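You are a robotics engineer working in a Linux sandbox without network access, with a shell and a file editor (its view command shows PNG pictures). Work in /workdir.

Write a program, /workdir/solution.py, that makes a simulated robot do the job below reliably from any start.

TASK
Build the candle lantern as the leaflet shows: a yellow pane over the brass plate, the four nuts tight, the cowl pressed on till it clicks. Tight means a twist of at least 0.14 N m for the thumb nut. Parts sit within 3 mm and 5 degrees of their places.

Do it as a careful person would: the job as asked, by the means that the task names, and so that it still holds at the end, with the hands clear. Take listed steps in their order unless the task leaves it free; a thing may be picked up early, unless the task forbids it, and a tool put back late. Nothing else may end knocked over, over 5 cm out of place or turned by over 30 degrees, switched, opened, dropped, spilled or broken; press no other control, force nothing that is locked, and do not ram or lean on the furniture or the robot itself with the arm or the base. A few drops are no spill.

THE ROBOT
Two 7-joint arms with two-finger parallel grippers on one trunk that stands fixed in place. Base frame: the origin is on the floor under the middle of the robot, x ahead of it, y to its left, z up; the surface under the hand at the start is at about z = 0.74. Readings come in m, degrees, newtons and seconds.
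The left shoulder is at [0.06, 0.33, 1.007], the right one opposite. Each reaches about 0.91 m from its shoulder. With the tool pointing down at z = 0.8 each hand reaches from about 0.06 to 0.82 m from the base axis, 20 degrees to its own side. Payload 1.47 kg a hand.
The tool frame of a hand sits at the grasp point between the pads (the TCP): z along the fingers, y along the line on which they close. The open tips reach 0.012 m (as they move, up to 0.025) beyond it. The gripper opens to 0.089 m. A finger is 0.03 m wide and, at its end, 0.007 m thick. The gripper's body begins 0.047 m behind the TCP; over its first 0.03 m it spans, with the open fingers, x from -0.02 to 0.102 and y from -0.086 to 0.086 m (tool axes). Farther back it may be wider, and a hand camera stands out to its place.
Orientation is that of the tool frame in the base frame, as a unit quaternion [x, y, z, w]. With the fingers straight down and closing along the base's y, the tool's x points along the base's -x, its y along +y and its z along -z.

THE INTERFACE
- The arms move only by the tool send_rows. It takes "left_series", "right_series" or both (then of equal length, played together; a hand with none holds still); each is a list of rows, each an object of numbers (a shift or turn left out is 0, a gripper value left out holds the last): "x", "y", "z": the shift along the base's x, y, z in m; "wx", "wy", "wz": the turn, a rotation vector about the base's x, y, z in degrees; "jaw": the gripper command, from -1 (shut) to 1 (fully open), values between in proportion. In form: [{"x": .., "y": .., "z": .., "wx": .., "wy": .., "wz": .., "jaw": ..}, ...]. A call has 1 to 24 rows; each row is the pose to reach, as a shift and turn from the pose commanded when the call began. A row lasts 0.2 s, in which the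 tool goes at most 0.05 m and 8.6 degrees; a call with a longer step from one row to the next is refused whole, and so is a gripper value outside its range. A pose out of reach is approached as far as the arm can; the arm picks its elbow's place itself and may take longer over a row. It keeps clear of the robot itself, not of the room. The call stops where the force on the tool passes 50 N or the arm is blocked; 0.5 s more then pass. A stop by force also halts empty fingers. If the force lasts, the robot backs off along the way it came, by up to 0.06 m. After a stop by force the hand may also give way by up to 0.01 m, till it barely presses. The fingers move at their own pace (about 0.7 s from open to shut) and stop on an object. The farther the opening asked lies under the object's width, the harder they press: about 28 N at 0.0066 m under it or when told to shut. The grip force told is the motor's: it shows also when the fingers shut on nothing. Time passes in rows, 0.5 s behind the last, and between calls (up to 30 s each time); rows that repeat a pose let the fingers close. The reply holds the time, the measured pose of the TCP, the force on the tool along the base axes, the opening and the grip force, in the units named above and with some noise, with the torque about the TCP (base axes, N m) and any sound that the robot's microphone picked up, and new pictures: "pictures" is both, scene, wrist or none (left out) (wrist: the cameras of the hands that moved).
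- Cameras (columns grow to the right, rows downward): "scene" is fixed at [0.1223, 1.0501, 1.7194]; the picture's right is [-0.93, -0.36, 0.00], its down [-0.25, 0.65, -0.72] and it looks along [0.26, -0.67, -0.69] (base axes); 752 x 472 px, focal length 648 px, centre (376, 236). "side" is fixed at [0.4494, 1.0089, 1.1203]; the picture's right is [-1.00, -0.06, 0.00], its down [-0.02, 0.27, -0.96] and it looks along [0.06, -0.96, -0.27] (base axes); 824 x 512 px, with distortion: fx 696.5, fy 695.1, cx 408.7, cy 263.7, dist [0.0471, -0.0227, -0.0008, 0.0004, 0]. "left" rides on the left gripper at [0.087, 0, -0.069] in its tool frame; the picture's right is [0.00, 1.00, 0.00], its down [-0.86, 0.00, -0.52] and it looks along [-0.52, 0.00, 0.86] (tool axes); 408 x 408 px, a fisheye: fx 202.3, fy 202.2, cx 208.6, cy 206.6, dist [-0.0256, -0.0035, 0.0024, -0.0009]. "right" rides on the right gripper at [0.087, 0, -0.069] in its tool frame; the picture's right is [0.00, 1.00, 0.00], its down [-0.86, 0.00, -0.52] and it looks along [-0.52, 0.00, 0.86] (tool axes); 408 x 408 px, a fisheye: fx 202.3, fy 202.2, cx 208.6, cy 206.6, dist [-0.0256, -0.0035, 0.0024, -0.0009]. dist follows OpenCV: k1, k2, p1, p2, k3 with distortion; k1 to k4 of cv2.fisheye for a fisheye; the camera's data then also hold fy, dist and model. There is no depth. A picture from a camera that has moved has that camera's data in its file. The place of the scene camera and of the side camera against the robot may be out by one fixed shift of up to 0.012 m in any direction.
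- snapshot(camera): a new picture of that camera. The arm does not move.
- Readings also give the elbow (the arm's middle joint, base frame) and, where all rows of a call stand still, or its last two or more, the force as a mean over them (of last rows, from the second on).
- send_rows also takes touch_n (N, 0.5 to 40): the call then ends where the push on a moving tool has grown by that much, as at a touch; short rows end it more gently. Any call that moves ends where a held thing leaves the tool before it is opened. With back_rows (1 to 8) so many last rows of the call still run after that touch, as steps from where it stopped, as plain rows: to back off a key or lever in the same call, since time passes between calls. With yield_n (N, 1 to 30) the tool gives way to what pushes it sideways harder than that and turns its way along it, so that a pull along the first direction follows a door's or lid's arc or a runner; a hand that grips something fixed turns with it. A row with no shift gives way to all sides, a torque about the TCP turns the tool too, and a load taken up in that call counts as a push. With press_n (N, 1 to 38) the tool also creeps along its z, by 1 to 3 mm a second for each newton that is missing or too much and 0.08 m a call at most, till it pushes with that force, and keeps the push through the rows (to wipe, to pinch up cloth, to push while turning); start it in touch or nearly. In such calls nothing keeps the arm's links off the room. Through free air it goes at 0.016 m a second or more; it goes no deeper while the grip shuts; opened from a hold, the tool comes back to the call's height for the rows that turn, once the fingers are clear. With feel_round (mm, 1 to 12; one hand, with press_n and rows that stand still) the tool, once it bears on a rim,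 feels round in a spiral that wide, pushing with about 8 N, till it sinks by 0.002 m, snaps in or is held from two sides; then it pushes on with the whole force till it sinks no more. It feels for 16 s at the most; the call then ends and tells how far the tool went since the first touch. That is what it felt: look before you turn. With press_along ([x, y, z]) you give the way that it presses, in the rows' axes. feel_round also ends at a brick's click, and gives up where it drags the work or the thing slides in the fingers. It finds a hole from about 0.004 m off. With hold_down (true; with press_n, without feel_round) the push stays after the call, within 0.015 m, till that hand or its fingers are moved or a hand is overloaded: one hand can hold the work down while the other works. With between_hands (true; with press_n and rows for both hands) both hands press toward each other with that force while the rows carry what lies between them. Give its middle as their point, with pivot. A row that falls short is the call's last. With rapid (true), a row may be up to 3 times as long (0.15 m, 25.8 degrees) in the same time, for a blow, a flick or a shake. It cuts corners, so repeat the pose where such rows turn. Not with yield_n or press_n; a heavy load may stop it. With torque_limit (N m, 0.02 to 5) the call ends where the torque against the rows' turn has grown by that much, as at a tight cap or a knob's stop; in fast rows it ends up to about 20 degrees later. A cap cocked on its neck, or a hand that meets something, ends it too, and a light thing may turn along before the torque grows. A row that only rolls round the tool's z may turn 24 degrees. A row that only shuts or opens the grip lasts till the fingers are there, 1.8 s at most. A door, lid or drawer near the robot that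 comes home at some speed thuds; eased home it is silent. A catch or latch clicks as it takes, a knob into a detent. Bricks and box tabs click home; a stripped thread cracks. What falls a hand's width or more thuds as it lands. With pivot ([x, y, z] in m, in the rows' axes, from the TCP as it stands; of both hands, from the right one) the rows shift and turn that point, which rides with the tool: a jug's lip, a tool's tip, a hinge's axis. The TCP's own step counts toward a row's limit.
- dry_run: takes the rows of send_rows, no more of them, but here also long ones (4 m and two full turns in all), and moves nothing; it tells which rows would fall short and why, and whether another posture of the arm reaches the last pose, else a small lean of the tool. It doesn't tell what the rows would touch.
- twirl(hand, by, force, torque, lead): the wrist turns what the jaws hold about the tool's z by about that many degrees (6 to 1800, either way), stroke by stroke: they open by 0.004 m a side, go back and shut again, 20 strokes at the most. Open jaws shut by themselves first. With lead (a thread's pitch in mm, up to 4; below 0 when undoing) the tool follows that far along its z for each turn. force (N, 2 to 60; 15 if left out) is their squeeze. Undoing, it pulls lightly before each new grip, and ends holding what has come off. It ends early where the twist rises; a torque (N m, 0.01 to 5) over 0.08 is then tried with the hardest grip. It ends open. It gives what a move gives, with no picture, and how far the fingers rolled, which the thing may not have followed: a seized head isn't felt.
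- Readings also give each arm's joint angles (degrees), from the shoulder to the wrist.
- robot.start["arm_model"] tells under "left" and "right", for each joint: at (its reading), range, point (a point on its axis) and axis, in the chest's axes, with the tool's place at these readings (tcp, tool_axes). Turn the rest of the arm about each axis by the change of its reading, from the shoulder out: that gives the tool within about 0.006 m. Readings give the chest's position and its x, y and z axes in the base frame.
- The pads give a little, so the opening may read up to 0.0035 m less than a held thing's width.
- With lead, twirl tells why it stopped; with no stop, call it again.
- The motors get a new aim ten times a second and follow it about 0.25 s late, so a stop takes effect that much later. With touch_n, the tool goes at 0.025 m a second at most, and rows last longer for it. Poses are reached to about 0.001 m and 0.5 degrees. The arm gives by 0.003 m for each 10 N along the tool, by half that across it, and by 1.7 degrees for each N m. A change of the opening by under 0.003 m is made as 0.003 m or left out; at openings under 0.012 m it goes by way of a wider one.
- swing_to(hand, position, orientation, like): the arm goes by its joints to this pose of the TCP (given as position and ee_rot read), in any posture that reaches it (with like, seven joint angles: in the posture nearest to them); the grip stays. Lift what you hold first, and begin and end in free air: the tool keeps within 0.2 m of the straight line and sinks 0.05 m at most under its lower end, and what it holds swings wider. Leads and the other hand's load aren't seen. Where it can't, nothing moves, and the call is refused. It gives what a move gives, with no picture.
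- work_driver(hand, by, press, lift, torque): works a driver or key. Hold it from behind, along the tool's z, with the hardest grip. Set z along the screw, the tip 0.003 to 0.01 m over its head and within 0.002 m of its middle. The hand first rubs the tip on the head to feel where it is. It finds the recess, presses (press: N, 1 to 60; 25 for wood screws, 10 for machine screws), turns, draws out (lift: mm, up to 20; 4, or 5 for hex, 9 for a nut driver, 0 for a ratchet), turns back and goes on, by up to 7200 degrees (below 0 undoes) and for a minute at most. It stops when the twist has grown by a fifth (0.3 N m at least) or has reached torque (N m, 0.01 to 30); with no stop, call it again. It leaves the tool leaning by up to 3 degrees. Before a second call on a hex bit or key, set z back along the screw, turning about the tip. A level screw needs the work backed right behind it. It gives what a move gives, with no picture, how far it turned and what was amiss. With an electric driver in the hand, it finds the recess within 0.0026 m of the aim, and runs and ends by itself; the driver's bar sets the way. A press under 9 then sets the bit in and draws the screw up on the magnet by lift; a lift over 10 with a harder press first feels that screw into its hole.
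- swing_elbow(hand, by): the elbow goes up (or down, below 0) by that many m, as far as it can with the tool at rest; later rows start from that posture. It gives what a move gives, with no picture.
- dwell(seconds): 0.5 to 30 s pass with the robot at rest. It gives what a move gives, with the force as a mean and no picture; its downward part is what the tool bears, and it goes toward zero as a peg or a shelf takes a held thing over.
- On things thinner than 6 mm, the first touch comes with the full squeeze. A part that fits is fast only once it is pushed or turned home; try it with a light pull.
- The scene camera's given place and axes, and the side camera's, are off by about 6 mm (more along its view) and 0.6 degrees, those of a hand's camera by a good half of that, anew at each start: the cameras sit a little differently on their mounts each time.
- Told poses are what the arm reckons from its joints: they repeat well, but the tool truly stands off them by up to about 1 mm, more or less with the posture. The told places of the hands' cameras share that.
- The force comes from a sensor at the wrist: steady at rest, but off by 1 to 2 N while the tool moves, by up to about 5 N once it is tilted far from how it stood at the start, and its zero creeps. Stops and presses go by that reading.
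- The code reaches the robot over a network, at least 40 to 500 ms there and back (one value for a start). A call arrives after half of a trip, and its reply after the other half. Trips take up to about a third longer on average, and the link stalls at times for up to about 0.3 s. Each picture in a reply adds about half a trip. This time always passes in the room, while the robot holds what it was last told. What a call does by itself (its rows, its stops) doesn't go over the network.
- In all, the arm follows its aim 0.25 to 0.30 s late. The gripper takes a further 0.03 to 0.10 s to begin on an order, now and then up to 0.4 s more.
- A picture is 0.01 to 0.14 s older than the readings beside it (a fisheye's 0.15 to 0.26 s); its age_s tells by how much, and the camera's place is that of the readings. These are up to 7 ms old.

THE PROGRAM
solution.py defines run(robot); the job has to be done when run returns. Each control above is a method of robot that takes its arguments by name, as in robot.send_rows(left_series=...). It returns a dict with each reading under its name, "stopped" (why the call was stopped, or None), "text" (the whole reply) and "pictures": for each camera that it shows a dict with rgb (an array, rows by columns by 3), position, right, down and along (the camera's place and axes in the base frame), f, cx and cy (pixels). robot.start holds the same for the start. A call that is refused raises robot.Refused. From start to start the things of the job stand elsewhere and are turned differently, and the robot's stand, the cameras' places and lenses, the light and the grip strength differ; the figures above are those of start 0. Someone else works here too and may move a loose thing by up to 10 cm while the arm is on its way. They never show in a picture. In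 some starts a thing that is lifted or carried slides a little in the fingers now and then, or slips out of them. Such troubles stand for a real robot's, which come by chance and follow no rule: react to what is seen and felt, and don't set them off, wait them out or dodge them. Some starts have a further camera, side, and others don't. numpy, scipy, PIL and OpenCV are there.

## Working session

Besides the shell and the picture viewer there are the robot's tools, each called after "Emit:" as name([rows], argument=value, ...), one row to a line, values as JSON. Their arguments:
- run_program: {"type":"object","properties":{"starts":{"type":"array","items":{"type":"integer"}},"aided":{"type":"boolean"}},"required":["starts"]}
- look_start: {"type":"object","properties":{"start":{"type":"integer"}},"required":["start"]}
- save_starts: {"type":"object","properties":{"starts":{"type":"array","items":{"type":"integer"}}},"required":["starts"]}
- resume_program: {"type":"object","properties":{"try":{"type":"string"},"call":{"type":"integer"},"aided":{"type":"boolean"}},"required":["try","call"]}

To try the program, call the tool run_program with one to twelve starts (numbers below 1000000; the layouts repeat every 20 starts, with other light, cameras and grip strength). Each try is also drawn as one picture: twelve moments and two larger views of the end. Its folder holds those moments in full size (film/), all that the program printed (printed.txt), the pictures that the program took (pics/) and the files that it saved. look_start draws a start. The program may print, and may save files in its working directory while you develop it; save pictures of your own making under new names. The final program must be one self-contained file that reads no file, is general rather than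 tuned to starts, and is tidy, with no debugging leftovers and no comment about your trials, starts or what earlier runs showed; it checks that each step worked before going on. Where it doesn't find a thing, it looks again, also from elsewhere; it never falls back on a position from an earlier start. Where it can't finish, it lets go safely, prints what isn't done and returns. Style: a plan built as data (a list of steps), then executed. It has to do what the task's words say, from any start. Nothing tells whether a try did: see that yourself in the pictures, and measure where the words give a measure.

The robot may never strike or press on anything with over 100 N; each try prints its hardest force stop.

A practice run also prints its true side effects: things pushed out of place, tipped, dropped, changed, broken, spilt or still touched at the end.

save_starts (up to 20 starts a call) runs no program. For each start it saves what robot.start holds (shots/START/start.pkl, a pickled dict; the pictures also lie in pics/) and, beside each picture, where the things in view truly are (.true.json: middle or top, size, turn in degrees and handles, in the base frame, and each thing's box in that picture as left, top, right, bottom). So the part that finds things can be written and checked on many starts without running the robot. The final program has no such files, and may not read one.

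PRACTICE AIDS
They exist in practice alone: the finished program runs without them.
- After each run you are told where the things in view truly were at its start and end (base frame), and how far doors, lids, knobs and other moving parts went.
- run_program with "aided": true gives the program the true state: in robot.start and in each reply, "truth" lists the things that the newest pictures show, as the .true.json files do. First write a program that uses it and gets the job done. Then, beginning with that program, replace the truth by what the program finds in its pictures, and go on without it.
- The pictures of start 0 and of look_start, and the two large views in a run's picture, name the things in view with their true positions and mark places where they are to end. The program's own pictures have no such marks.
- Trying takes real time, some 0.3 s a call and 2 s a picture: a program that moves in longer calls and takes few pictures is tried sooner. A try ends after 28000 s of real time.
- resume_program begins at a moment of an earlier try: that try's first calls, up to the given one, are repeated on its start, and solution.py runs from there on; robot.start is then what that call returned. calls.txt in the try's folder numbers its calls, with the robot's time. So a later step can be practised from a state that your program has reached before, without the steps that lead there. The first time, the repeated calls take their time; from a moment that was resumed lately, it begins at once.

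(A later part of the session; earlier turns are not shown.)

```bash
cd /workdir; cat src/f_hand.py src/g_bench.py src/h_plan.py
```

```text
# ---------------------------------------------------------------------------
# A hand: its moves, its fingers and its camera
# ---------------------------------------------------------------------------

OPEN = 0.089
WRIST_HEIGHT, WRIST_OFFSET = 0.247, 0.076
EASY_REACH, FULL_REACH, NEAR_REACH = 0.625, 0.643, 0.14
ROLL_LIMIT = 155.0
MOUNT = pose(0.0867, 0, -0.069) @ turn([0, -31.14, 0]) @ pose(yaw=90)


def jaw_for(width):
    return min(1.0, 2 * width / OPEN - 1)


class Trouble(Exception):
    """A step did not work; it may be tried again."""


class Dropped(Trouble):
    """The part has left the fingers."""


class Hand:
    def __init__(self, robot, name):
        self.robot, self.name = robot, name
        self.side = 1 if name == "left" else -1
        start = robot.start
        self.shoulder = np.add(start["chest position"], start["arm_model"][name]["point"][0])
        self.read(start)
        self.mount = Unknown(MOUNT, 4 * MM, 0.5)
        self.held, self.calibrated = None, False

    def read(self, reply):
        def reading(key):
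            return reply[f"{self.name}_{key}"]

        self.tool = compose(Rotation.from_quat(reading("ee_rot")).as_matrix(), reading("position"))
        self.aim = self.tool
        self.gap, self.joints = reading("finger_gap"), reading("joint angles")
        self.force, self.torque = np.array(reading("contact_force")), np.array(reading("wrist_torque"))
        self.reply, self.stopped = reply, reply["stopped"]

    def look(self):
        picture = self.robot.snapshot(camera=self.name)["pictures"][self.name]
        axes = Rotation.from_matrix(np.c_[picture["right"], picture["down"], picture["along"]]).as_matrix()
        self.tool = compose(axes @ MOUNT[:3, :3].T, self.tool[:3, 3])
        return View(picture, self.tool, self.mount, self.gap)

    def bearing(self, tool):
        return math.degrees(math.atan2(tool[1, 3] - self.shoulder[1], tool[0, 3] - self.shoulder[0]))

    def roll(self, tool):
        """The last joint's angle from the middle of its range, with the arm in one upright plane."""
        return wrap(yaw_of(tool) - self.bearing(tool) + 180.0)

    def stretch(self, tool):
        """The distance from the shoulder to the wrist."""
        flange = tool[:3, 3] - WRIST_HEIGHT * tool[:3, 2] - self.shoulder
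        outward = flange - tool[:3, 2] * (flange @ tool[:3, 2])
        return float(np.linalg.norm(flange - WRIST_OFFSET * unit(outward)))

    def reaches(self, tool, limit=FULL_REACH):
        return NEAR_REACH < self.stretch(tool) < limit and abs(self.roll(tool)) < ROLL_LIMIT

    def send(self, path, jaw=None, **options):
        """One call through the poses of path. Rows count from the commanded pose, so that is kept track of."""
        rows = []
        for goal in path:
            row = dict(zip(("x", "y", "z", "wx", "wy", "wz"), np.concatenate(difference(goal, self.aim)).tolist()))
            rows.append(row if jaw is None else dict(row, jaw=jaw))
        self.read(self.robot.send_rows(**{self.name + "_series": rows}, **options))
        goal = at_height(path[-1], self.tool[2, 3]) if self.stopped and "touch_n" in options else path[-1]
        shift, rotation = difference(self.tool, goal)
        if "press_n" not in options and np.linalg.norm(shift) < 2 * MM and np.linalg.norm(rotation) < 1.0:
            self.aim = compose(turn(0.15 * rotation)[:3, :3] @ goal[:3, :3], goal[:3, 3] + 0.15 * shift)

    def line(self, start, goal, pace):
        """Poses from start to goal, turning the way that keeps the last joint off its ends."""
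        actual = self.side * self.joints[6]
        begin = self.bearing(start) - 180.0 + actual + wrap(self.roll(start) - actual)
        end = self.bearing(goal) - 180.0 + self.roll(goal)
        if abs(wrap(end - begin)) < 3.0:
            end = begin + wrap(end - begin)
        first, last = (pose(yaw=-yaw) @ compose(tool[:3, :3], 0.0) for yaw, tool in ((begin, start), (end, goal)))
        lean, shift = difference(last, first)[1], goal[:3, 3] - start[:3, 3]
        count = max(1, math.ceil(max(np.linalg.norm(shift) / pace, math.hypot(end - begin, *lean) / 8.0)))
        return [pose(*(start[:3, 3] + share * shift), begin + share * (end - begin)) @ turn(share * lean) @ first
                for share in np.arange(1, count + 1) / count]

    def move(self, goal, pace=0.04, jaw=None):
        """Go straight to goal through free air and come to rest there."""
        for _ in range(5):
            path = self.line(self.aim, goal, pace)
            self.send(path[:21] + path[-1:] * (len(path) <= 21), jaw)
            if self.stopped:
                raise Trouble(f"the {self.name} hand was stopped: {self.stopped}")
            shift, rotation = difference(goal, self.tool)
            if np.linalg.norm(shift) < 2.5 * MM and np.linalg.norm(rotation) < 1.2:
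                return
        raise Trouble(f"the {self.name} hand does not get to {np.round(goal[:3, 3], 3)}")

    def swing(self, goal):
        """Go to goal by the joints, ending with the elbow up."""
        posture = [-self.side * self.bearing(goal), 5.0, 0.0, 110.0, 0.0, 65.0, self.side * self.roll(goal)]
        orientation = Rotation.from_matrix(goal[:3, :3]).as_quat().tolist()
        self.read(self.robot.swing_to(hand=self.name, position=goal[:3, 3].tolist(),
                                      orientation=orientation, like=posture))
        if not self.stopped:
            self.aim = goal

    def open(self, width=OPEN):
        self.send([self.aim], jaw=jaw_for(width))


    def shut(self):
        self.send([self.aim] * 2, jaw=-1.0)

    def lower(self, goal, touch):
        """Go straight to goal, stopping at a touch."""
        self.send(self.line(self.aim, goal, 0.01)[:23] + [goal], touch_n=touch)


# ---------------------------------------------------------------------------
# The bench: the parts, and picking and placing them
# ---------------------------------------------------------------------------

LEVEL = (0.1, 0.1)
TOUCH = 4.0
PARK = (0.36, 0.56, 1.05)


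class Part(Body):
    def __init__(self, kind, value):
        super().__init__(kind.shape, value, MM, 1.0)
        self.kind = kind
        self.seat = None
        self.cloud = kind.shape.edge_points(np.zeros(3), 4 * MM)[0]

    def rest(self, shift, yaw):
        """Expect it where it is thought to stand, within these spreads."""
        self.expect((shift, shift, 0.2 * MM), (*LEVEL, yaw if self.kind.period else 0.01))

    @property
    def top(self):
        return apply(self.value, self.shape.corners())[:, 2].max()


@dataclass
class Step:
    """One part of the leaflet: what goes where in the base's frame."""
    name: str
    kind: Kind
    seat: np.ndarray
    entry: float            # the height of its foot where it first meets the lantern
    host: Kind = BASE       # the part that takes it
    finish: object = None   # what is done with it once it is on


class Bench:
    def __init__(self, robot):
        self.robot = robot
        self.hands = [Hand(robot, "left"), Hand(robot, "right")]
        self.parts, self.base = [], None

    def standing(self, *without):
        return [part for part in self.parts if not part.held and part not in without]

    def lantern(self):
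        return [part for part in self.parts if part.seat is not None]

    def scene(self, *without):
        return [(part.shape, part.value) for part in self.standing(*without)]

    def clearance(self, tool, gap, *without):
        points = np.vstack([apply(part.value, part.cloud) for part in self.standing(*without)])
        local = apply(inverse(tool), points)
        local = local[np.hypot(local[:, 0], local[:, 1]) < 0.14]
        return min(0.03, gripper_shape(gap).distance(local).min(initial=1.0))

    def travel_height(self, below):
        """The height of the TCP at which what hangs this far below it clears everything."""
        return max(part.top for part in self.standing()) + 0.03 + below

    def hanging(self, hand):
        below = tip_reach(0.02)
        if hand.held:
            below = max(below, -(apply(hand.held.value, hand.held.shape.corners()) @ hand.tool[2, :3]).min())
        return below

    def rise(self, hand):
        height = self.travel_height(self.hanging(hand))
        if hand.tool[2, 3] < height - 3 * MM:
            hand.move(at_height(hand.aim, height))

    def travel(self, hand, goal, jaw=None):
        """Bring the hand over everything to goal, with the other hand out of the way."""
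        for other in self.hands:
            if other is not hand:
                self.park(other)
        height = self.travel_height(self.hanging(hand))
        if apart(hand.tool, goal) > 0.01 or abs(wrap(yaw_of(goal) - yaw_of(hand.tool))) > 10:
            self.rise(hand)
            hand.move(at_height(goal, max(height, goal[2, 3])), jaw=jaw)
        hand.move(goal, jaw=jaw)

    def park(self, hand):
        goal = downward(PARK[0], hand.side * PARK[1], PARK[2], 180)
        if apart(hand.tool, goal) > 0.02:
            self.rise(hand)
            hand.move(goal)

    def refine(self, views, parts, extra=(), reaches=(5.0, 3.0, 1.5, 1.0)):
        return fit([(view, parts) for view in views], [view.slack for view in views] + list(extra),
                   self.scene(*parts), reaches)

    def calibrate(self, hand, part):
        """Find the camera's mount from pictures of one part, between which only the last joint turns."""
        views = []
        for roll in (-135, -45, 45, 135):
            x, y = part.value[:2, 3]
            spot = downward(x, y, self.travel_height(0.025), 0)
            self.travel(hand, downward(*spot[:3, 3], hand.bearing(spot) + roll - 180))
            views.append(hand.look())
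        part.rest(5 * MM, 3)
        for view in views:
            view.slack.expect(0.15 * MM, 0.04)
        self.refine(views, [part], [hand.mount], (8.0, 5.0, 3.0, 1.5, 1.0))
        dbg("mount", hand.name, offset_from(MOUNT, hand.mount.value) * S6, part)

    def cost(self, hand, tool, gap, hanging, *without):
        """How awkward this pose of the tool is; infinite if it cannot be taken."""
        above = at_height(tool, max(tool[2, 3], self.travel_height(hanging)))
        if not (hand.reaches(tool) and hand.reaches(above)):
            return math.inf
        clearance = self.clearance(tool, gap, *without)
        if clearance < MM:
            return math.inf
        return 0.01 / clearance + (hand.roll(tool) / 120) ** 4 + max(0.0, hand.stretch(above) - 0.6) / 0.02

    def choose(self, part, places, hands):
        """The best (cost, hand, grip, place) for taking the part to one of places."""
        kind, options = part.kind, []
        for hand in hands:
            known = {}
            for grip in kind.grips():
                taking = self.cost(hand, part.value @ grip, kind.width + kind.room, grip[2, 3], part)
                for index, place in enumerate(places if taking < math.inf else []):
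                    key = np.round(place @ grip, 4).tobytes()
                    if key not in known:
                        known[key] = self.cost(hand, place @ grip, kind.width + 8 * MM, grip[2, 3], part)
                    options.append((taking + known[key], hand, grip, index))
        return min(options, key=lambda option: option[0], default=(math.inf, None, None, None))

    def pick(self, hand, part, grip):
        kind = part.kind
        lift = kind.height - kind.tips + 0.02
        opening = jaw_for(kind.width + kind.room)
        if kind in (YELLOW_PANE, TEAL_PANE):
            self.travel(hand, shifted(part.value @ grip @ pose(0, 0.05), z=lift), jaw=opening)
            part.rest(3 * MM, 3)
            self.refine([hand.look()], [part])
            dbg("aside", part)
        for _ in range(3):
            self.travel(hand, shifted(part.value @ grip, z=lift), jaw=opening)
            part.rest(3 * MM if kind.width > 3 * MM else 0.5 * MM, 3)
            self.refine([hand.look()], [part])
            dbg("over", part)
            if apart(hand.tool, part.value @ grip) < 5 * MM:
                break
        goal = part.value @ grip
        hand.move(shifted(goal, z=lift - 0.012))
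        hand.lower(goal, 4.0)
        if hand.stopped:
            raise Trouble(f"the fingers met something on the way down to the {kind.name}")
        hand.shut()
        dbg("shut", hand.gap, hand.force)
        if abs(hand.gap + 1 * MM - kind.width) > 3 * MM:
            raise Trouble(f"the {kind.name} is not between the fingers")
        part.value, part.held, hand.held = inverse(hand.tool) @ part.value, True, part
        part.grasp = part.value
        dbg("grasp", part)
        self.rise(hand)

    def sight_held(self, view, part):
        """Find the part between the fingers, where it may have slid down."""
        others, down = self.scene(), -view.tool[2, :3]
        slides = np.arange(-4.5, (part.kind.height - part.kind.tips) / MM, 1.5) * MM
        scores = []
        for slide in slides:
            part.value = shifted(part.grasp, *(slide * down))
            scores.append(likeness(view, part, others))
        slide = slides[np.argmax(scores - 0.6 * (np.abs(slides) > 2 * MM))]
        slid = abs(slide) > 2 * MM
        part.value = shifted(part.grasp, *(slide * slid * down))
        self.expect_held(part, (0.6 * MM, 0.5 * MM, 3 * MM if slid else 0.6 * MM), (0.25, 0.6 if slid else 0.25, 0.5))
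        fit([(view, [part])], (), others, (2.5, 1.5, 1.0))
        dbg("held", round(slide * 1000), (part.value - part.grasp)[:3, 3] * 1000, part, np.round(scores, 1)[:14])

    @staticmethod
    def expect_held(part, shift, angle):
        """Spreads along and about the tool's axes."""
        axes = np.kron(np.eye(2), part.value[:3, :3])
        part.expect(shift, angle)
        part.weight = axes.T @ part.weight @ axes
        if not part.kind.period:
            part.weight[5, 5] += 1e8

    def sight_lantern(self, view):
        """Follow the lantern as a whole, then let each of its parts settle."""
        parts, back = self.lantern(), inverse(self.base.value)
        shape = Shape()
        for part in parts:
            shape.add(part.shape, back @ part.value)
        whole = Body(shape, self.base.value, (3 * MM, 3 * MM, 0.2 * MM), (*LEVEL, 3))
        held = [(part.shape, part.place(view)) for part in self.parts if part.held]
        others = self.scene(*parts) + held
        fit([(view, [whole])], [view.slack], others)
        for part in parts:
            part.value = whole.value @ back @ part.value
            part.rest(0.5 * MM, 0.4)
        fit([(view, parts)], [view.slack], others, (1.5, 1.0))
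        dbg("lantern", self.base, round(whole.support, 2), offset_from(np.eye(4), view.slack.value) * S6)

    def aim(self, hand, step, seat):
        """Line the held part up over its seat; returns the tool's pose with it seated."""
        part = hand.held
        host = next(other for other in self.lantern() if other.kind is step.host)
        hover = step.entry + 8 * MM - seat[2, 3]
        for _ in range(4):
            view = hand.look()
            self.sight_held(view, part)
            self.sight_lantern(view)
            goal = host.value @ inverse(host.seat) @ seat @ inverse(view.slack.value @ part.value)
            shift, rotation = difference(goal, hand.aim)
            dbg("error", shift * 1000, rotation)
            hand.move(at_height(goal, hand.aim[2, 3]))
            if -shift[2] < hover + 0.03 and np.linalg.norm(shift[:2]) < 3 * MM:
                break
            hand.lower(shifted(goal, z=hover), TOUCH)
        return goal

    def insert(self, hand, step, seat):
        part = hand.held
        above = self.base.value @ seat @ inverse(part.value)
        self.travel(hand, at_height(above, self.travel_height(self.hanging(hand))))
        for attempt in range(4):
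            goal = self.aim(hand, step, seat)
            slide = max(0.0, (part.value - part.grasp)[2, 3])
            for feel in (False, True):
                if feel:
                    hand.send([hand.aim] * 2, press_n=8, feel_round=2)
                    dbg("felt", say(hand.reply), hand.stopped)
                hand.lower(at_height(hand.aim, goal[2, 3] - slide - 5 * MM), TOUCH)
                short = hand.tool[2, 3] - goal[2, 3]
                dbg("lowered, short", short * 1000, hand.force, hand.torque, bool(hand.stopped))
                if short < 1.5 * MM or step.kind is NUT:
                    return
            hand.move(at_height(hand.aim, goal[2, 3] + step.entry + 8 * MM - seat[2, 3]))
        raise Trouble(f"the {part.kind.name} does not go in")

    def release(self, hand):
        part = hand.held
        part.value, part.held, hand.held = hand.tool @ part.value, False, None
        hand.open(part.kind.width + 10 * MM)

    def install(self, step):
        part = min((part for part in self.standing() if part.kind is step.kind and part.seat is None),
                   key=lambda part: apart(part.value, self.base.value))
        seats = [step.seat @ pose(yaw=yaw) for yaw in np.arange(0, 360, step.kind.period or 15)]
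        cost, hand, grip, index = self.choose(part, [self.base.value @ seat for seat in seats], self.hands)
        dbg("STEP", step.name, cost, hand and hand.name, REC.n)
        self.pick(hand, part, grip)
        seat = seats[index]
        self.insert(hand, step, seat)
        if step.finish:
            step.finish(self, hand, part, seat)
        else:
            self.release(hand)
        part.seat = seat
        part.value = self.base.value @ seat
        self.rise(hand)


# ---------------------------------------------------------------------------
# The plan
# ---------------------------------------------------------------------------

RECESS, POCKET = 13 * MM, 13 * MM
POST_TOP = POCKET + POST_LENGTH
FRAME_TOP = POST_TOP + FRAME_THICKNESS
HOOD_FOOT = FRAME_TOP - 5 * MM
COWL_FOOT = HOOD_FOOT + 40 * MM


def tighten(*a): return tighten_dev(*a)
def press_home(*a): return press_dev(*a)


def make_plan():
    """The leaflet's steps, in the frame of a base whose brass plate is on its -y side."""
    plan = [Step("the dish into the recess", DISH, pose(z=RECESS), PLATE_TOP),
            Step("the candle into the dish", CANDLE, pose(z=RECESS + 3 * MM), RECESS + 16 * MM, DISH)]
    plan += [Step(f"post {i + 1} over its rod", POST, pose(x, y, POCKET, 180 + 90 * i), ROD_TOP)
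             for i, (x, y) in enumerate(CORNERS)]
    plan += [Step(f"{kind.name} {i % 2 + 1} into its grooves", kind, pose(yaw=yaw) @ pose(0, -ROD, PLATE_TOP), POST_TOP)
             for i, (kind, yaw) in enumerate([(YELLOW_PANE, 0), (YELLOW_PANE, 180), (TEAL_PANE, 90), (TEAL_PANE, 270)])]
    plan += [Step("the frame over the rods", FRAME, pose(z=POST_TOP), ROD_TOP)]
    plan += [Step(f"nut {i + 1} tight", NUT, pose(x, y, FRAME_TOP), ROD_TOP, finish=tighten)
             for i, (x, y) in enumerate(CORNERS[::2] + CORNERS[1::2])]
    plan += [Step("the hood into the frame", HOOD, pose(z=HOOD_FOOT), FRAME_TOP, FRAME),
             Step("the cowl on the chimney", COWL, pose(z=COWL_FOOT), HOOD_FOOT + 50 * MM, HOOD, press_home)]
    return plan
```

```bash
cd /workdir; cat dev/mk.py dev/harness.py dev/run0.py dev/run1.py dev/eng.py dev/show.py
```

```text
"""mk.py body [run key]: build solution.py from src + dev/body, optionally resuming from a kept state"""
import sys,glob,pickle,base64
s=''.join(open(f).read() for f in sorted(glob.glob('/workdir/src/*.py')))
if sys.argv[1]!='-': s+=open(f'/workdir/dev/{sys.argv[1]}.py').read()
s+=open('/workdir/dev/harness.py').read()
if len(sys.argv)>2:
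    d=glob.glob(f'/workdir/runs/{sys.argv[2]}*/')[0]; st=pickle.load(open(d+'states.pkl','rb'))[int(sys.argv[3])]; st['step']=int(sys.argv[3])
    st['start']={k:v for k,v in pickle.load(open('/workdir/runs/008_start0/log.pkl','rb'))[0][2].items() if k in('arm_model','chest position')}
    s+=f"\nimport base64\nSTATE=_pk.loads(base64.b64decode({base64.b64encode(pickle.dumps(st))!r}))\n"; print('resume',d,'call',st['call'])
open('/workdir/solution.py','w').write(s); compile(s,'s','exec')

import pickle as _pk, time as _tm, traceback as _tb
S6=np.array([1e3,1e3,1e3,57.3,57.3,57.3])
_LOG=[]
def _fmt(a):
    if isinstance(a,Body):
        return f"[{getattr(getattr(a,'kind',None),'name','')} {(a.value[:3,3]*1000).round(2)} yaw {yaw_of(a.value):.2f} n {(a.value[:2,2]*57.3).round(2)} sup {a.support:.2f}/{a.count}]"
    if isinstance(a,float): return f"{a:.4g}"
    return str(a)
def dbg(*a): _LOG.append(f"{REC.n if REC else 0}: "+" ".join(_fmt(x) for x in a))
def say(r): return [l for l in r['text'].split('\n') if not l.startswith(('left_','right_','chest','t:')) and 'joints allow' not in l]
_STATES={}
def keep(b,i):
    _STATES[i]=dict(call=REC.n,parts=[(p.kind.name,p.value,p.seat) for p in b.parts],hands=[(h.mount.value,h.aim,h.calibrated) for h in b.hands],arm=REC.start['arm_model'] if 'arm_model' in REC.start else None)
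    dbg('KEEP',i)
def restore(b,st):
    K={k.name:k for k in globals().values() if isinstance(k,Kind)}
    b.parts=[]
    for n,v,seat in st['parts']: p=Part(K[n],v); p.seat=seat; b.parts.append(p)
    b.base=next(p for p in b.parts if p.kind is BASE)
    for h,(m,aim,c) in zip(b.hands,st['hands']): h.mount.value=m; h.aim=aim; h.calibrated=c
class _Rec:
    def __init__(s,r): s.r=r; s.start=r.start; s.Refused=r.Refused; s.log=[('start',{},r.start)]; s.n=0
    def __getattr__(s,k):
        f=getattr(s.r,k)
        def g(**kw):
            s.n+=1
            try: r=f(**kw)
            except s.Refused as e:
                s.log.append((k,kw,('refused',str(e)))); raise
            s.log.append((k,kw,r)); return r
        return g
_run=run
STATE=None
REC=None
def run(robot):
    global REC
    np.set_printoptions(suppress=True,precision=2,linewidth=200)
    REC=_Rec(robot); t=_tm.time()
    if STATE: REC.start={**STATE['start'],**REC.start}; REC.n=STATE['call']; REC.log=[('start',{},REC.start)]*(REC.n+1)
    try: _run(REC)
    except Exception: print(_tb.format_exc()[-700:])
    finally:
        _pk.dump(REC.log,open('log.pkl','wb')); _pk.dump(_STATES,open('states.pkl','wb')); open('dbg.txt','w').write("\n".join(_LOG)+"\n"); print('calls',REC.n,'real',round(_tm.time()-t),'cpu',round(_tm.process_time()))

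T0=[(BASE,0.506,0.211,0.74,-80),(DISH,0.318,0.106,0.74,0),(CANDLE,0.363,0.032,0.74,0),(POST,0.336,0.442,0.75,-72),(POST,0.352,0.395,0.75,108),(POST,0.367,0.347,0.75,18),(POST,0.383,0.3,0.75,-72),
(YELLOW_PANE,0.452,0.389,0.748,-94),(TEAL_PANE,0.487,0.387,0.748,-94),(TEAL_PANE,0.522,0.384,0.748,-94),(YELLOW_PANE,0.557,0.382,0.748,-94),(FRAME,0.596,-0.027,0.74,-164),(HOOD,0.346,-0.211,0.74,93),
(NUT,0.564,-0.146,0.74,0),(NUT,0.56,-0.218,0.74,0),(NUT,0.451,0.039,0.74,0),(NUT,0.69,0.02,0.74,0),(COWL,0.4925,-0.188,0.74,0),(POST_RACK,0.3592,0.3712,0.74,-71.7),(PANE_RACK,0.5042,0.3857,0.74,-93.6)]
def run(robot):
    b=Bench(robot)
    b.parts=[Part(k,pose(x,y,z,a)) for k,x,y,z,a in T0]; b.base=b.parts[0]; b.base.seat=np.eye(4)
    L,R=b.hands
    L.swing(downward(0.40,0.44,1.0,180)); R.swing(downward(0.42,-0.3,1.0,180))
    b.calibrate(L,b.base)
    for i,s in enumerate(make_plan()): keep(b,i); b.install(s)
    keep(b,i+1)

def tighten_dev(b,hand,part,seat):
    hand.look()
    for k in range(4):
        hand.read(b.robot.twirl(hand=hand.name,by=720,lead=0.8,torque=0.2))
        dbg('twirl',say(hand.reply),hand.stopped,(hand.tool@part.value)[:3,3]*1000,yaw_of(hand.tool),hand.gap,hand.force,hand.torque,hand.reply['t'])
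        hand.look()
        if hand.stopped: break
    b.release(hand)
def run(robot):
    b=Bench(robot); restore(b,STATE)
    for i,s in list(enumerate(make_plan()))[STATE['step']:12]: keep(b,i); b.install(s)
    keep(b,i+1)
import pickle,json,glob,sys,time
def dbg(*a): pass
S6=None
for f in sorted(glob.glob('/workdir/src/*.py')): exec(open(f).read())
S6=np.array([1e3,1e3,1e3,57.3,57.3,57.3])
np.set_printoptions(suppress=True,precision=2,linewidth=200)
def load(run): return pickle.load(open(glob.glob(f'/workdir/runs/{run}*/log.pkl')[0],'rb'))
def logview(L,i,mount,hand=None):
    r=L[i][2]; hand=hand or [h for h in r['pictures'] if h in('left','right')][0]; p=r['pictures'][hand]
    j=i
    while hand+'_position' not in L[j][2]: j-=1
    axes=Rotation.from_matrix(np.c_[p['right'],p['down'],p['along']]).as_matrix()
    return View(p,compose(axes@MOUNT[:3,:3].T,L[j][2][hand+'_position']),mount[hand] if isinstance(mount,dict) else mount,L[j][2][hand+'_finger_gap'])
def raw(L,i,box=None,size=500):
    r=L[i][2]; im=np.asarray(list(r['pictures'].values())[0]['rgb'])[:,:,::-1]
    if box: im=im[box[1]-box[2]:box[1]+box[2],box[0]-box[2]:box[0]+box[2]]
    im=cv2.resize(im,(size,size),interpolation=cv2.INTER_CUBIC); cv2.putText(im,str(i),(5,20),0,0.6,(255,255,255),2); return im
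def draw(view,bodies,others=(),k=3,crop=True,size=None):
    im=cv2.resize(view.rgb[:,:,::-1],None,fx=k,fy=k,interpolation=cv2.INTER_CUBIC).clip(0,255).astype(np.uint8); allp=[]
    for e in edges_of(view,bodies,others):
        px=e.locate()[1]; allp.append(px)
        for p,b in zip(px,e.border):
            q=np.round((p+0.5)*k-0.5).astype(int); cv2.circle(im,(int(q[0]),int(q[1])),0 if k<5 else 1,(0,255,0) if b else (255,255,0),-1)
    if crop and allp:
        a=np.vstack(allp); c=(a.min(0)+a.max(0))/2; r=(a.max(0)-a.min(0)).max()/2+8
        x0,y0=np.maximum((c-r)*k,0).astype(int); im=im[y0:y0+int(2*r*k),x0:x0+int(2*r*k)]
    return cv2.resize(im,(size,size),interpolation=cv2.INTER_CUBIC) if size else im
def sheet(ims,cols,name='a'):
    h=max(i.shape[0] for i in ims); w=max(i.shape[1] for i in ims); rows=-(-len(ims)//cols)
    S=np.zeros((rows*h,cols*w,3),np.uint8)
    for n,i in enumerate(ims): S[n//cols*h:n//cols*h+i.shape[0],n%cols*w:n%cols*w+i.shape[1]]=i
    cv2.imwrite(f'/workdir/dev/{name}.png',S)
KINDS={k.name:k for k in list(globals().values()) if isinstance(k,Kind)}
def states(run): return pickle.load(open(glob.glob(f'/workdir/runs/{run}*/states.pkl')[0],'rb'))
def _fmt(a):
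    if isinstance(a,Body):
        return f"[{getattr(getattr(a,'kind',None),'name','')} {(a.value[:3,3]*1000).round(2)} yaw {yaw_of(a.value):.2f} n {(a.value[:2,2]*57.3).round(2)} sup {a.support:.2f}/{a.count}]"
    if isinstance(a,float): return f"{a:.4g}"
    return str(a)
def show(*a): print(" ".join(_fmt(x) for x in a))
exec(open('/workdir/dev/eng.py').read())
L=load(sys.argv[1]); box=eval(sys.argv[2]); ids=[int(a) for a in sys.argv[3:]]
ids=[next(j for j in range(i,-1,-1) if isinstance(L[j][2],dict) and L[j][2]['pictures']) for i in ids]
sheet([raw(L,i,box,420) for i in ids],min(3,len(ids)))
```

```bash
cd /workdir; ls runs runs/008_start0 runs/008_start0/film shots/0 shots/0/pics; cat shots/0/pics/000_scene.true.json | head -c 3500
```

```text
runs:
002_start0
003_start0
004_start0
005_start0
006_start1
006_start10
006_start14
006_start17
006_start3
006_start8
007_start0
008_start0
009_start0
010_start0

runs/008_start0:
calls.txt
dbg.txt
film
film.png
log.pkl
pics
printed.txt
solution.py
states.pkl

runs/008_start0/film:
00_0s.png
01_28s.png
02_47s.png
03_68s.png
04_86s.png
05_114s.png
06_140s.png
07_183s.png
08_218s.png
09_274s.png
10_349s.png
11_417s.png

shots/0:
pics
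start.pkl

shots/0/pics:
000_left.json
000_left.png
000_left.true.json
000_right.json
000_right.png
000_right.true.json
000_scene.json
000_scene.png
000_scene.true.json
000_side.json
000_side.png
000_side.true.json
{"time_s": 0.0, "things": [{"name": "lantern base", "centre": [0.506, 0.211, 0.802], "size": [0.124, 0.124, 0.123], "yaw": -80.0, "tilt": 0, "foot_top_z": [0.74, 0.863], "box": [310, 212, 383, 301]}, {"name": "candle dish", "centre": [0.318, 0.106, 0.748], "size": [0.046, 0.046, 0.016], "yaw": 151.0, "tilt": 0, "foot_top_z": [0.74, 0.756], "box": [439, 251, 462, 271]}, {"name": "stub candle", "centre": [0.363, 0.032, 0.762], "size": [0.038, 0.038, 0.045], "yaw": 137.0, "tilt": 0, "foot_top_z": [0.74, 0.785], "box": [431, 215, 450, 242]}, {"name": "grooved post", "centre": [0.336, 0.442, 0.795], "size": [0.02, 0.02, 0.09], "yaw": -72.0, "tilt": 0, "foot_top_z": [0.75, 0.84], "box": [380, 351, 393, 392]}, {"name": "yellow pane", "centre": [0.452, 0.389, 0.791], "size": [0.079, 0.003, 0.086], "yaw": -94.0, "tilt": 0, "foot_top_z": [0.748, 0.834], "box": [323, 300, 347, 356]}, {"name": "grooved post", "centre": [0.352, 0.395, 0.795], "size": [0.02, 0.02, 0.09], "yaw": 108.0, "tilt": 0, "foot_top_z": [0.75, 0.84], "box": [381, 327, 394, 368]}, {"name": "teal pane", "centre": [0.487, 0.387, 0.791], "size": [0.079, 0.003, 0.086], "yaw": -94.0, "tilt": 0, "foot_top_z": [0.748, 0.834], "box": [305, 294, 330, 349]}, {"name": "grooved post", "centre": [0.367, 0.347, 0.795], "size": [0.02, 0.02, 0.09], "yaw": 18.0, "tilt": 0, "foot_top_z": [0.75, 0.84], "box": [382, 304, 394, 337]}, {"name": "yellow pane", "centre": [0.557, 0.382, 0.791], "size": [0.079, 0.003, 0.086], "yaw": -94.0, "tilt": 0, "foot_top_z": [0.748, 0.834], "box": [271, 282, 297, 336]}, {"name": "grooved post",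 "centre": [0.383, 0.3, 0.795], "size": [0.02, 0.02, 0.09], "yaw": -72.0, "tilt": 0, "foot_top_z": [0.75, 0.84], "box": [384, 284, 395, 305]}, {"name": "teal pane", "centre": [0.522, 0.384, 0.791], "size": [0.079, 0.003, 0.086], "yaw": -94.0, "tilt": 0, "foot_top_z": [0.748, 0.834], "box": [288, 288, 314, 343]}, {"name": "top frame", "centre": [0.596, -0.027, 0.745], "size": [0.124, 0.124, 0.01], "yaw": -164.0, "tilt": 0, "foot_top_z": [0.74, 0.75], "box": [321, 175, 377, 214]}, {"name": "copper hood", "centre": [0.346, -0.211, 0.765], "size": [0.07, 0.07, 0.05], "yaw": 93.0, "tilt": 0, "foot_top_z": [0.74, 0.79], "box": [458, 155, 493, 184]}, {"name": "thumb nut", "centre": [0.564, -0.146, 0.747], "size": [0.022, 0.022, 0.014], "yaw": 83.0, "tilt": 0, "foot_top_z": [0.74, 0.754]}, {"name": "thumb nut", "centre": [0.56, -0.218, 0.747], "size": [0.022, 0.022, 0.014], "yaw": -64.0, "tilt": 0, "foot_top_z": [0.74, 0.754]}, {"name": "thumb nut", "centre": [0.451, 0.039, 0.747], "size": [0.022, 0.022, 0.014], "yaw": -175.0, "tilt": 0, "foot_top_z": [0.74, 0.754], "box": [396, 220, 406, 230]}]}
```

View /workdir/start0/pics/000_scene.png

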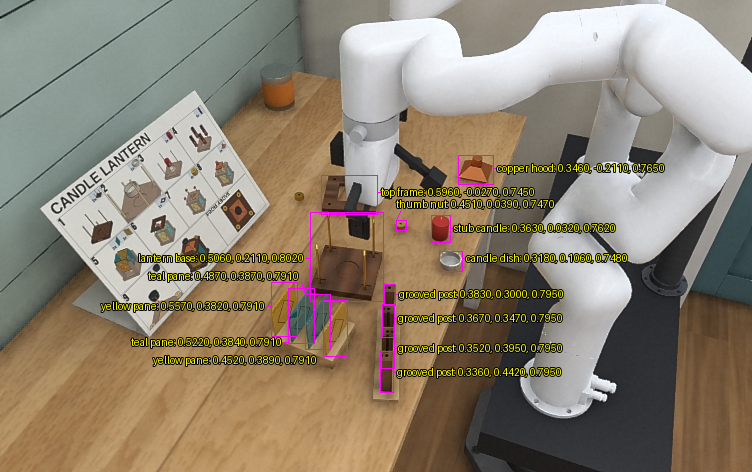

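```bash
cd /workdir; cut -c1-230 runs/009_start0/dbg.txt | head -90
```

```text
130: KEEP 6
130: STEP yellow pane 1 into its grooves 3.104 left 130
134: aside [yellow pane [557.31 381.96 748.  ] yaw -93.76 n [-0.    0.01] sup 0.97/123]
138: over [yellow pane [557.42 382.17 747.97] yaw -93.04 n [-0.02  0.01] sup 0.83/171]
141: shut 0.0032 [-0.2  0.1  0. ]
141: grasp [yellow pane [ 0.    0.43 74.93] yaw 0.04 n [-0.15 -0.02] sup 0.83/171]
145: held 0 [ 0.15 -0.18  0.03] [yellow pane [ 0.15  0.25 74.96] yaw -0.26 n [-0.11  0.  ] sup 0.94/143] [2.7 3.3 3.9 5.4 4.7 4.  3.5 2.7 2.2 1.8 1.9 1.8 1.9 1.9]
145: lantern [base [508.04 211.77 739.67] yaw -79.24 n [-0.16 -0.11] sup 0.91/262] 0.94 [-0.06  0.01 -0.07 -0.02  0.    0.01]
145: error [   0.58    0.84 -136.33] [ 0.   -0.04 -0.26]
148: held 0 [ 0.2  -0.47  0.01] [yellow pane [ 0.2  -0.04 74.94] yaw -0.21 n [-0.12  0.22] sup 1.00/250] [2.7 3.3 3.9 5.4 4.5 3.7 3.5 3.  2.7 2.3 2.7 2.6 2.4 2.5]
148: lantern [base [508.13 211.3  739.59] yaw -79.04 n [-0.2  -0.25] sup 0.92/284] 0.95 [ 0.09  0.03 -0.2  -0.01  0.04 -0.  ]
148: error [  0.04  -0.63 -95.32] [0.14 0.21 0.22]
150: lowered, short 87.67 [0.2 0.3 0.8] [-0.05  0.    0.01] True
151: felt ['the left tool went since the first touch: [-0.0025, 0.0015, -0.0797]'] None
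152: lowered, short 0.6709 [ 0.3  0.3 -0.2] [-0.04  0.05  0.02] True
154: KEEP 7
154: STEP yellow pane 2 into its grooves 3.136 left 154
157: aside [yellow pane [452.31 388.85 747.93] yaw -93.31 n [-0.   -0.02] sup 0.90/125]
161: over [yellow pane [452.19 388.8  747.96] yaw -92.35 n [-0.   -0.01] sup 0.77/173]
164: shut 0.0028 [-0.2 -0.2  0.1]
164: grasp [yellow pane [ 0.3  -0.33 74.64] yaw -0.08 n [-0.01  0.16] sup 0.77/173]
168: held 0 [-0.05  0.3   0.02] [yellow pane [ 0.25 -0.03 74.65] yaw -0.20 n [-0.11  0.26] sup 0.98/225] [1.  1.4 2.  2.9 2.1 2.  1.9 2.1 1.5 1.2 1.4 1.5 1.6 1.8]
168: lantern [base [508.3  210.82 739.65] yaw -79.56 n [-0.13 -0.27] sup 0.87/232] 0.89 [ 0.1  -0.07  0.21  0.03  0.01  0.01]
168: error [   0.75   -0.95 -135.98] [ 0.09  0.2  -0.62]
171: held 0 [-0.09  0.21 -0.11] [yellow pane [ 0.21 -0.12 74.53] yaw -0.12 n [-0.05  0.31] sup 0.95/254] [1.3 1.6 2.  3.1 2.2 2.1 2.1 2.5 1.8 1.7 2.  2.  2.3 2.3]
171: lantern [base [508.12 210.98 739.65] yaw -79.52 n [-0.08 -0.25] sup 0.94/261] 0.96 [ 0.02  0.   -0.05  0.02  0.    0.  ]
171: error [  0.02   0.17 -95.34] [-0.09  0.11  0.11]
173: lowered, short 0.2628 [-0.4  0.6  0.8] [-0.07 -0.02  0.  ] True
175: KEEP 8
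175: STEP teal pane 1 into its grooves 3.073 left 175
178: aside [teal pane [522.02 384.64 748.01] yaw -92.54 n [ 0.01 -0.01] sup 0.93/106]
182: over [teal pane [521.94 384.8  748.01] yaw -91.82 n [0.01 0.  ] sup 0.73/174]
185: shut 0.0028 [-1.4  0.2 -0.1]
185: grasp [teal pane [-0.41 -0.14 74.89] yaw -0.13 n [ 0.08 -0.07] sup 0.73/174]
189: held 0 [0.16 0.28 0.09] [teal pane [-0.26  0.14 74.98] yaw -0.34 n [0.01 0.06] sup 0.70/146] [0.7 0.9 1.2 2.6 2.  1.4 1.7 1.4 0.8 0.7 1.  0.7 0.7 0.8]
189: lantern [base [507.53 211.59 739.56] yaw -79.32 n [-0.04 -0.25] sup 0.76/223] 0.79 [-0.07 -0.04 -0.15 -0.   -0.01 -0.01]
189: error [  -0.51    1.05 -136.71] [-0.17  0.09 -0.01]
192: held 0 [0.07 0.27 0.12] [teal pane [-0.35  0.13 75.  ] yaw -0.42 n [0.04 0.04] sup 0.64/144] [0.6 1.1 1.2 2.6 2.  1.6 1.7 1.7 1.2 1.1 1.4 1.3 1.3 1.3]
192: lantern [base [507.76 211.   739.53] yaw -79.43 n [-0.02 -0.16] sup 0.91/242] 0.9 [ 0.06 -0.03 -0.06  0.04 -0.02 -0.  ]
192: error [  0.05  -0.51 -94.79] [-0.08 -0.01 -0.18]
194: lowered, short 0.7444 [0.6 0.5 1. ] [-0.05  0.1   0.  ] True
196: KEEP 9
196: STEP teal pane 2 into its grooves 1.207 left 196
199: aside [teal pane [487.11 386.45 747.96] yaw -92.15 n [-0.01 -0.01] sup 0.97/125]
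203: over [teal pane [487.29 386.65 747.94] yaw -91.26 n [0.01 0.  ] sup 0.70/174]
206: shut 0.0032 [ 0.2  0.  -0.1]
206: grasp [teal pane [ 0.16  0.08 74.16] yaw -0.04 n [-0.08  0.09] sup 0.70/174]
210: held 0 [-0.14 -0.52 -0.1 ] [teal pane [ 0.02 -0.43 74.06] yaw -0.35 n [-0.13  0.41] sup 0.69/248] [2.2 2.6 3.4 4.4 3.3 2.9 2.8 2.  1.2 1.2 1.4 1.5 1.3 1.3]
210: lantern [base [507.94 211.18 739.57] yaw -79.70 n [ 0.07 -0.16] sup 0.94/207] 0.96 [-0.03  0.1   0.07 -0.01  0.01  0.01]
210: error [   0.77    0.29 -136.13] [-0.36  0.09 -0.53]
213: held 0 [-0.09 -0.63 -0.1 ] [teal pane [ 0.07 -0.55 74.05] yaw -0.17 n [-0.15  0.56] sup 0.83/230] [1.8 2.2 3.2 4.  3.1 2.8 3.  2.8 2.1 2.2 2.4 2.6 2.6 2.7]
213: lantern [base [508.1  211.13 739.76] yaw -79.53 n [ 0.08 -0.1 ] sup 0.84/234] 0.94 [ 0.01 -0.01  0.34  0.03 -0.02 -0.01]
213: error [ -0.04  -0.08 -94.61] [-0.23 -0.02  0.36]
215: lowered, short 85.15 [0.7 0.6 1.8] [-0.01 -0.04  0.  ] True
216: felt ['the left tool went since the first touch: [0.0013, 0.0009, -0.005]'] None
217: lowered, short 78.25 [-0.5  0.7 -1.3] [-0.03  0.14  0.02] True
219: held 0 [-0.24 -0.48 -0.09] [teal pane [-0.08 -0.4  74.07] yaw -0.43 n [-0.23  0.4 ] sup 0.78/234] [2.7 3.  4.3 4.5 3.8 3.5 3.4 3.1 2.2 2.1 2.3 2.6 2.5 2.6]
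219: lantern [base [507.47 210.98 739.5 ] yaw -80.47 n [ 0.12 -0.22] sup 0.40/231] 0.31 [-0.03  0.26 -0.61 -0.07  0.01 -0.  ]
219: error [ -2.47  -0.68 -96.26] [-0.38  1.71 -3.28]
221: lowered, short 79.95 [ 0.8  0.7 -2.2] [-0.01  0.09  0.05] True
222: felt ['the left tool went since the first touch: [0.0, 0.0016, -0.0053]', 'stopped in row 2 (left hand): it sank and bears again, or is held from two sides; the commanded pose is now the measured one'] stopped in row 2 (left 
223: lowered, short 74.65 [ 0.6  0.3 -2.8] [-0.08  0.12  0.06] True
225: held 0 [-0.23 -0.58 -0.15] [teal pane [-0.07 -0.5  74.  ] yaw -0.47 n [-0.22  0.41] sup 0.76/241] [2.1 2.5 4.1 4.3 3.5 3.2 3.5 3.1 2.1 2.3 1.3 1.6 1.6 1.7]
225: lantern [base [506.09 211.35 739.51] yaw -79.93 n [ 0.1  -0.26] sup 0.14/237] 0.17 [ 0.12  0.28  0.01 -0.02  0.01  0.01]
225: error [ -3.19  -1.61 -94.5 ] [ 0.91  0.27 -1.01]
228: held 0 [-0.29 -0.66 -0.14] [teal pane [-0.13 -0.58 74.01] yaw -0.26 n [-0.23  0.54] sup 0.82/229] [2.2 2.6 4.2 4.3 3.4 3.  3.2 2.8 2.  2.3 2.5 2.8 2.8 2.9]
228: lantern [base [504.58 211.73 739.57] yaw -80.31 n [ 0.05 -0.21] sup 0.16/231] 0.17 [ 0.23 -0.13  0.03  0.02  0.   -0.02]
228: error [ -1.3    0.13 -94.87] [-0.22 -0.07 -0.18]
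230: lowered, short 0.3083 [-0.1 -0.2  0. ] [0.03 0.05 0.01] True
232: KEEP 10
232: STEP the frame over the rods 0.9596 left 232
235: over [frame [595.96 -27.13 739.9 ] yaw -163.66 n [-0.  0.] sup 0.91/492]
238: shut 0.0299 [ 0.3 -0.3 -0.2]
238: grasp [frame [-0.68 47.   26.14] yaw -0.01 n [ 0.24 -0.08] sup 0.91/492]
242: held 2 [0.83 0.27 0.36] [frame [ 0.15 47.27 26.5 ] yaw -0.30 n [ 0.3  -0.21] sup 0.97/420] [-2.  -1.   2.4  8.8 10.4  4.3  0.8 -0.5 -1.1]
242: lantern [base [504.77 210.66 739.57] yaw -81.30 n [ 0.05 -0.21] sup 0.17/137] 0.24 [-0.07  0.01 -0.01  0.   -0.01  0.  ]
242: error [  0.39  -0.86 -48.88] [ 0.1  -0.02 -1.29]
244: lowered, short 19.99 [-0.3  1.2  0.8] [-0.1  0.   0. ] True
245: felt ['the left tool went since the first touch: [0.0023, 0.0019, -0.0011]'] None
246: lowered, short 18.19 [ 0.  -0.5 -0.9] [0.06 0.02 0.01] True
248: held -5 [ 0.6   0.29 -5.15] [frame [-0.07 47.29 20.99] yaw -0.16 n [-1.35 -0.72] sup 0.55/404] [ 4.3  3.3  3.2  3.7  2.1 -0.1 -1.  -1.6 -2.2]
248: lantern [base [502.96 208.14 739.58] yaw -81.52 n [ 0.04 -0.22] sup 0.23/129] 0.26 [ 0.1   0.14  0.01 -0.01  0.01 -0.  ]
248: error [ -3.67  -4.21 -33.16] [0.64 2.02 0.57]
251: held 0 [-0.25  0.03  0.1 ] [frame [-0.93 47.03 26.23] yaw -0.24 n [-0.45 -0.49] sup 0.44/389] [ 4.1  3.8  3.6  3.7  1.7 -0.1 -1.5 -2.2 -2.6]
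251: lantern [base [502.95 210.03 739.58] yaw -82.81 n [ 0.04 -0.21] sup 0.12/130] 0.25 [-0.09  0.18 -0.06 -0.01 -0.01  0.01]
251: error [  2.     1.86 -22.98] [-0.14 -0.95 -1.48]
253: lowered, short 18.08 [0.  0.7 0.5] [-0.01  0.01  0.02] True
254: felt ['the left tool went since the first touch: [0.0022, 0.0012, -0.0004]'] None
255: lowered, short 17.18 [-0.2  0.  -0.5] [ 0.04 -0.02  0.02] True
258: held 2 [-0.22 -0.01  1.07] [frame [-0.9  46.99 27.2 ] yaw -0.17 n [ 0.04 -0.16] sup 0.23/391] [ 2.  -0.  -0.9  0.8  1.4 -0.2 -0.8 -2.2 -3.8]
```

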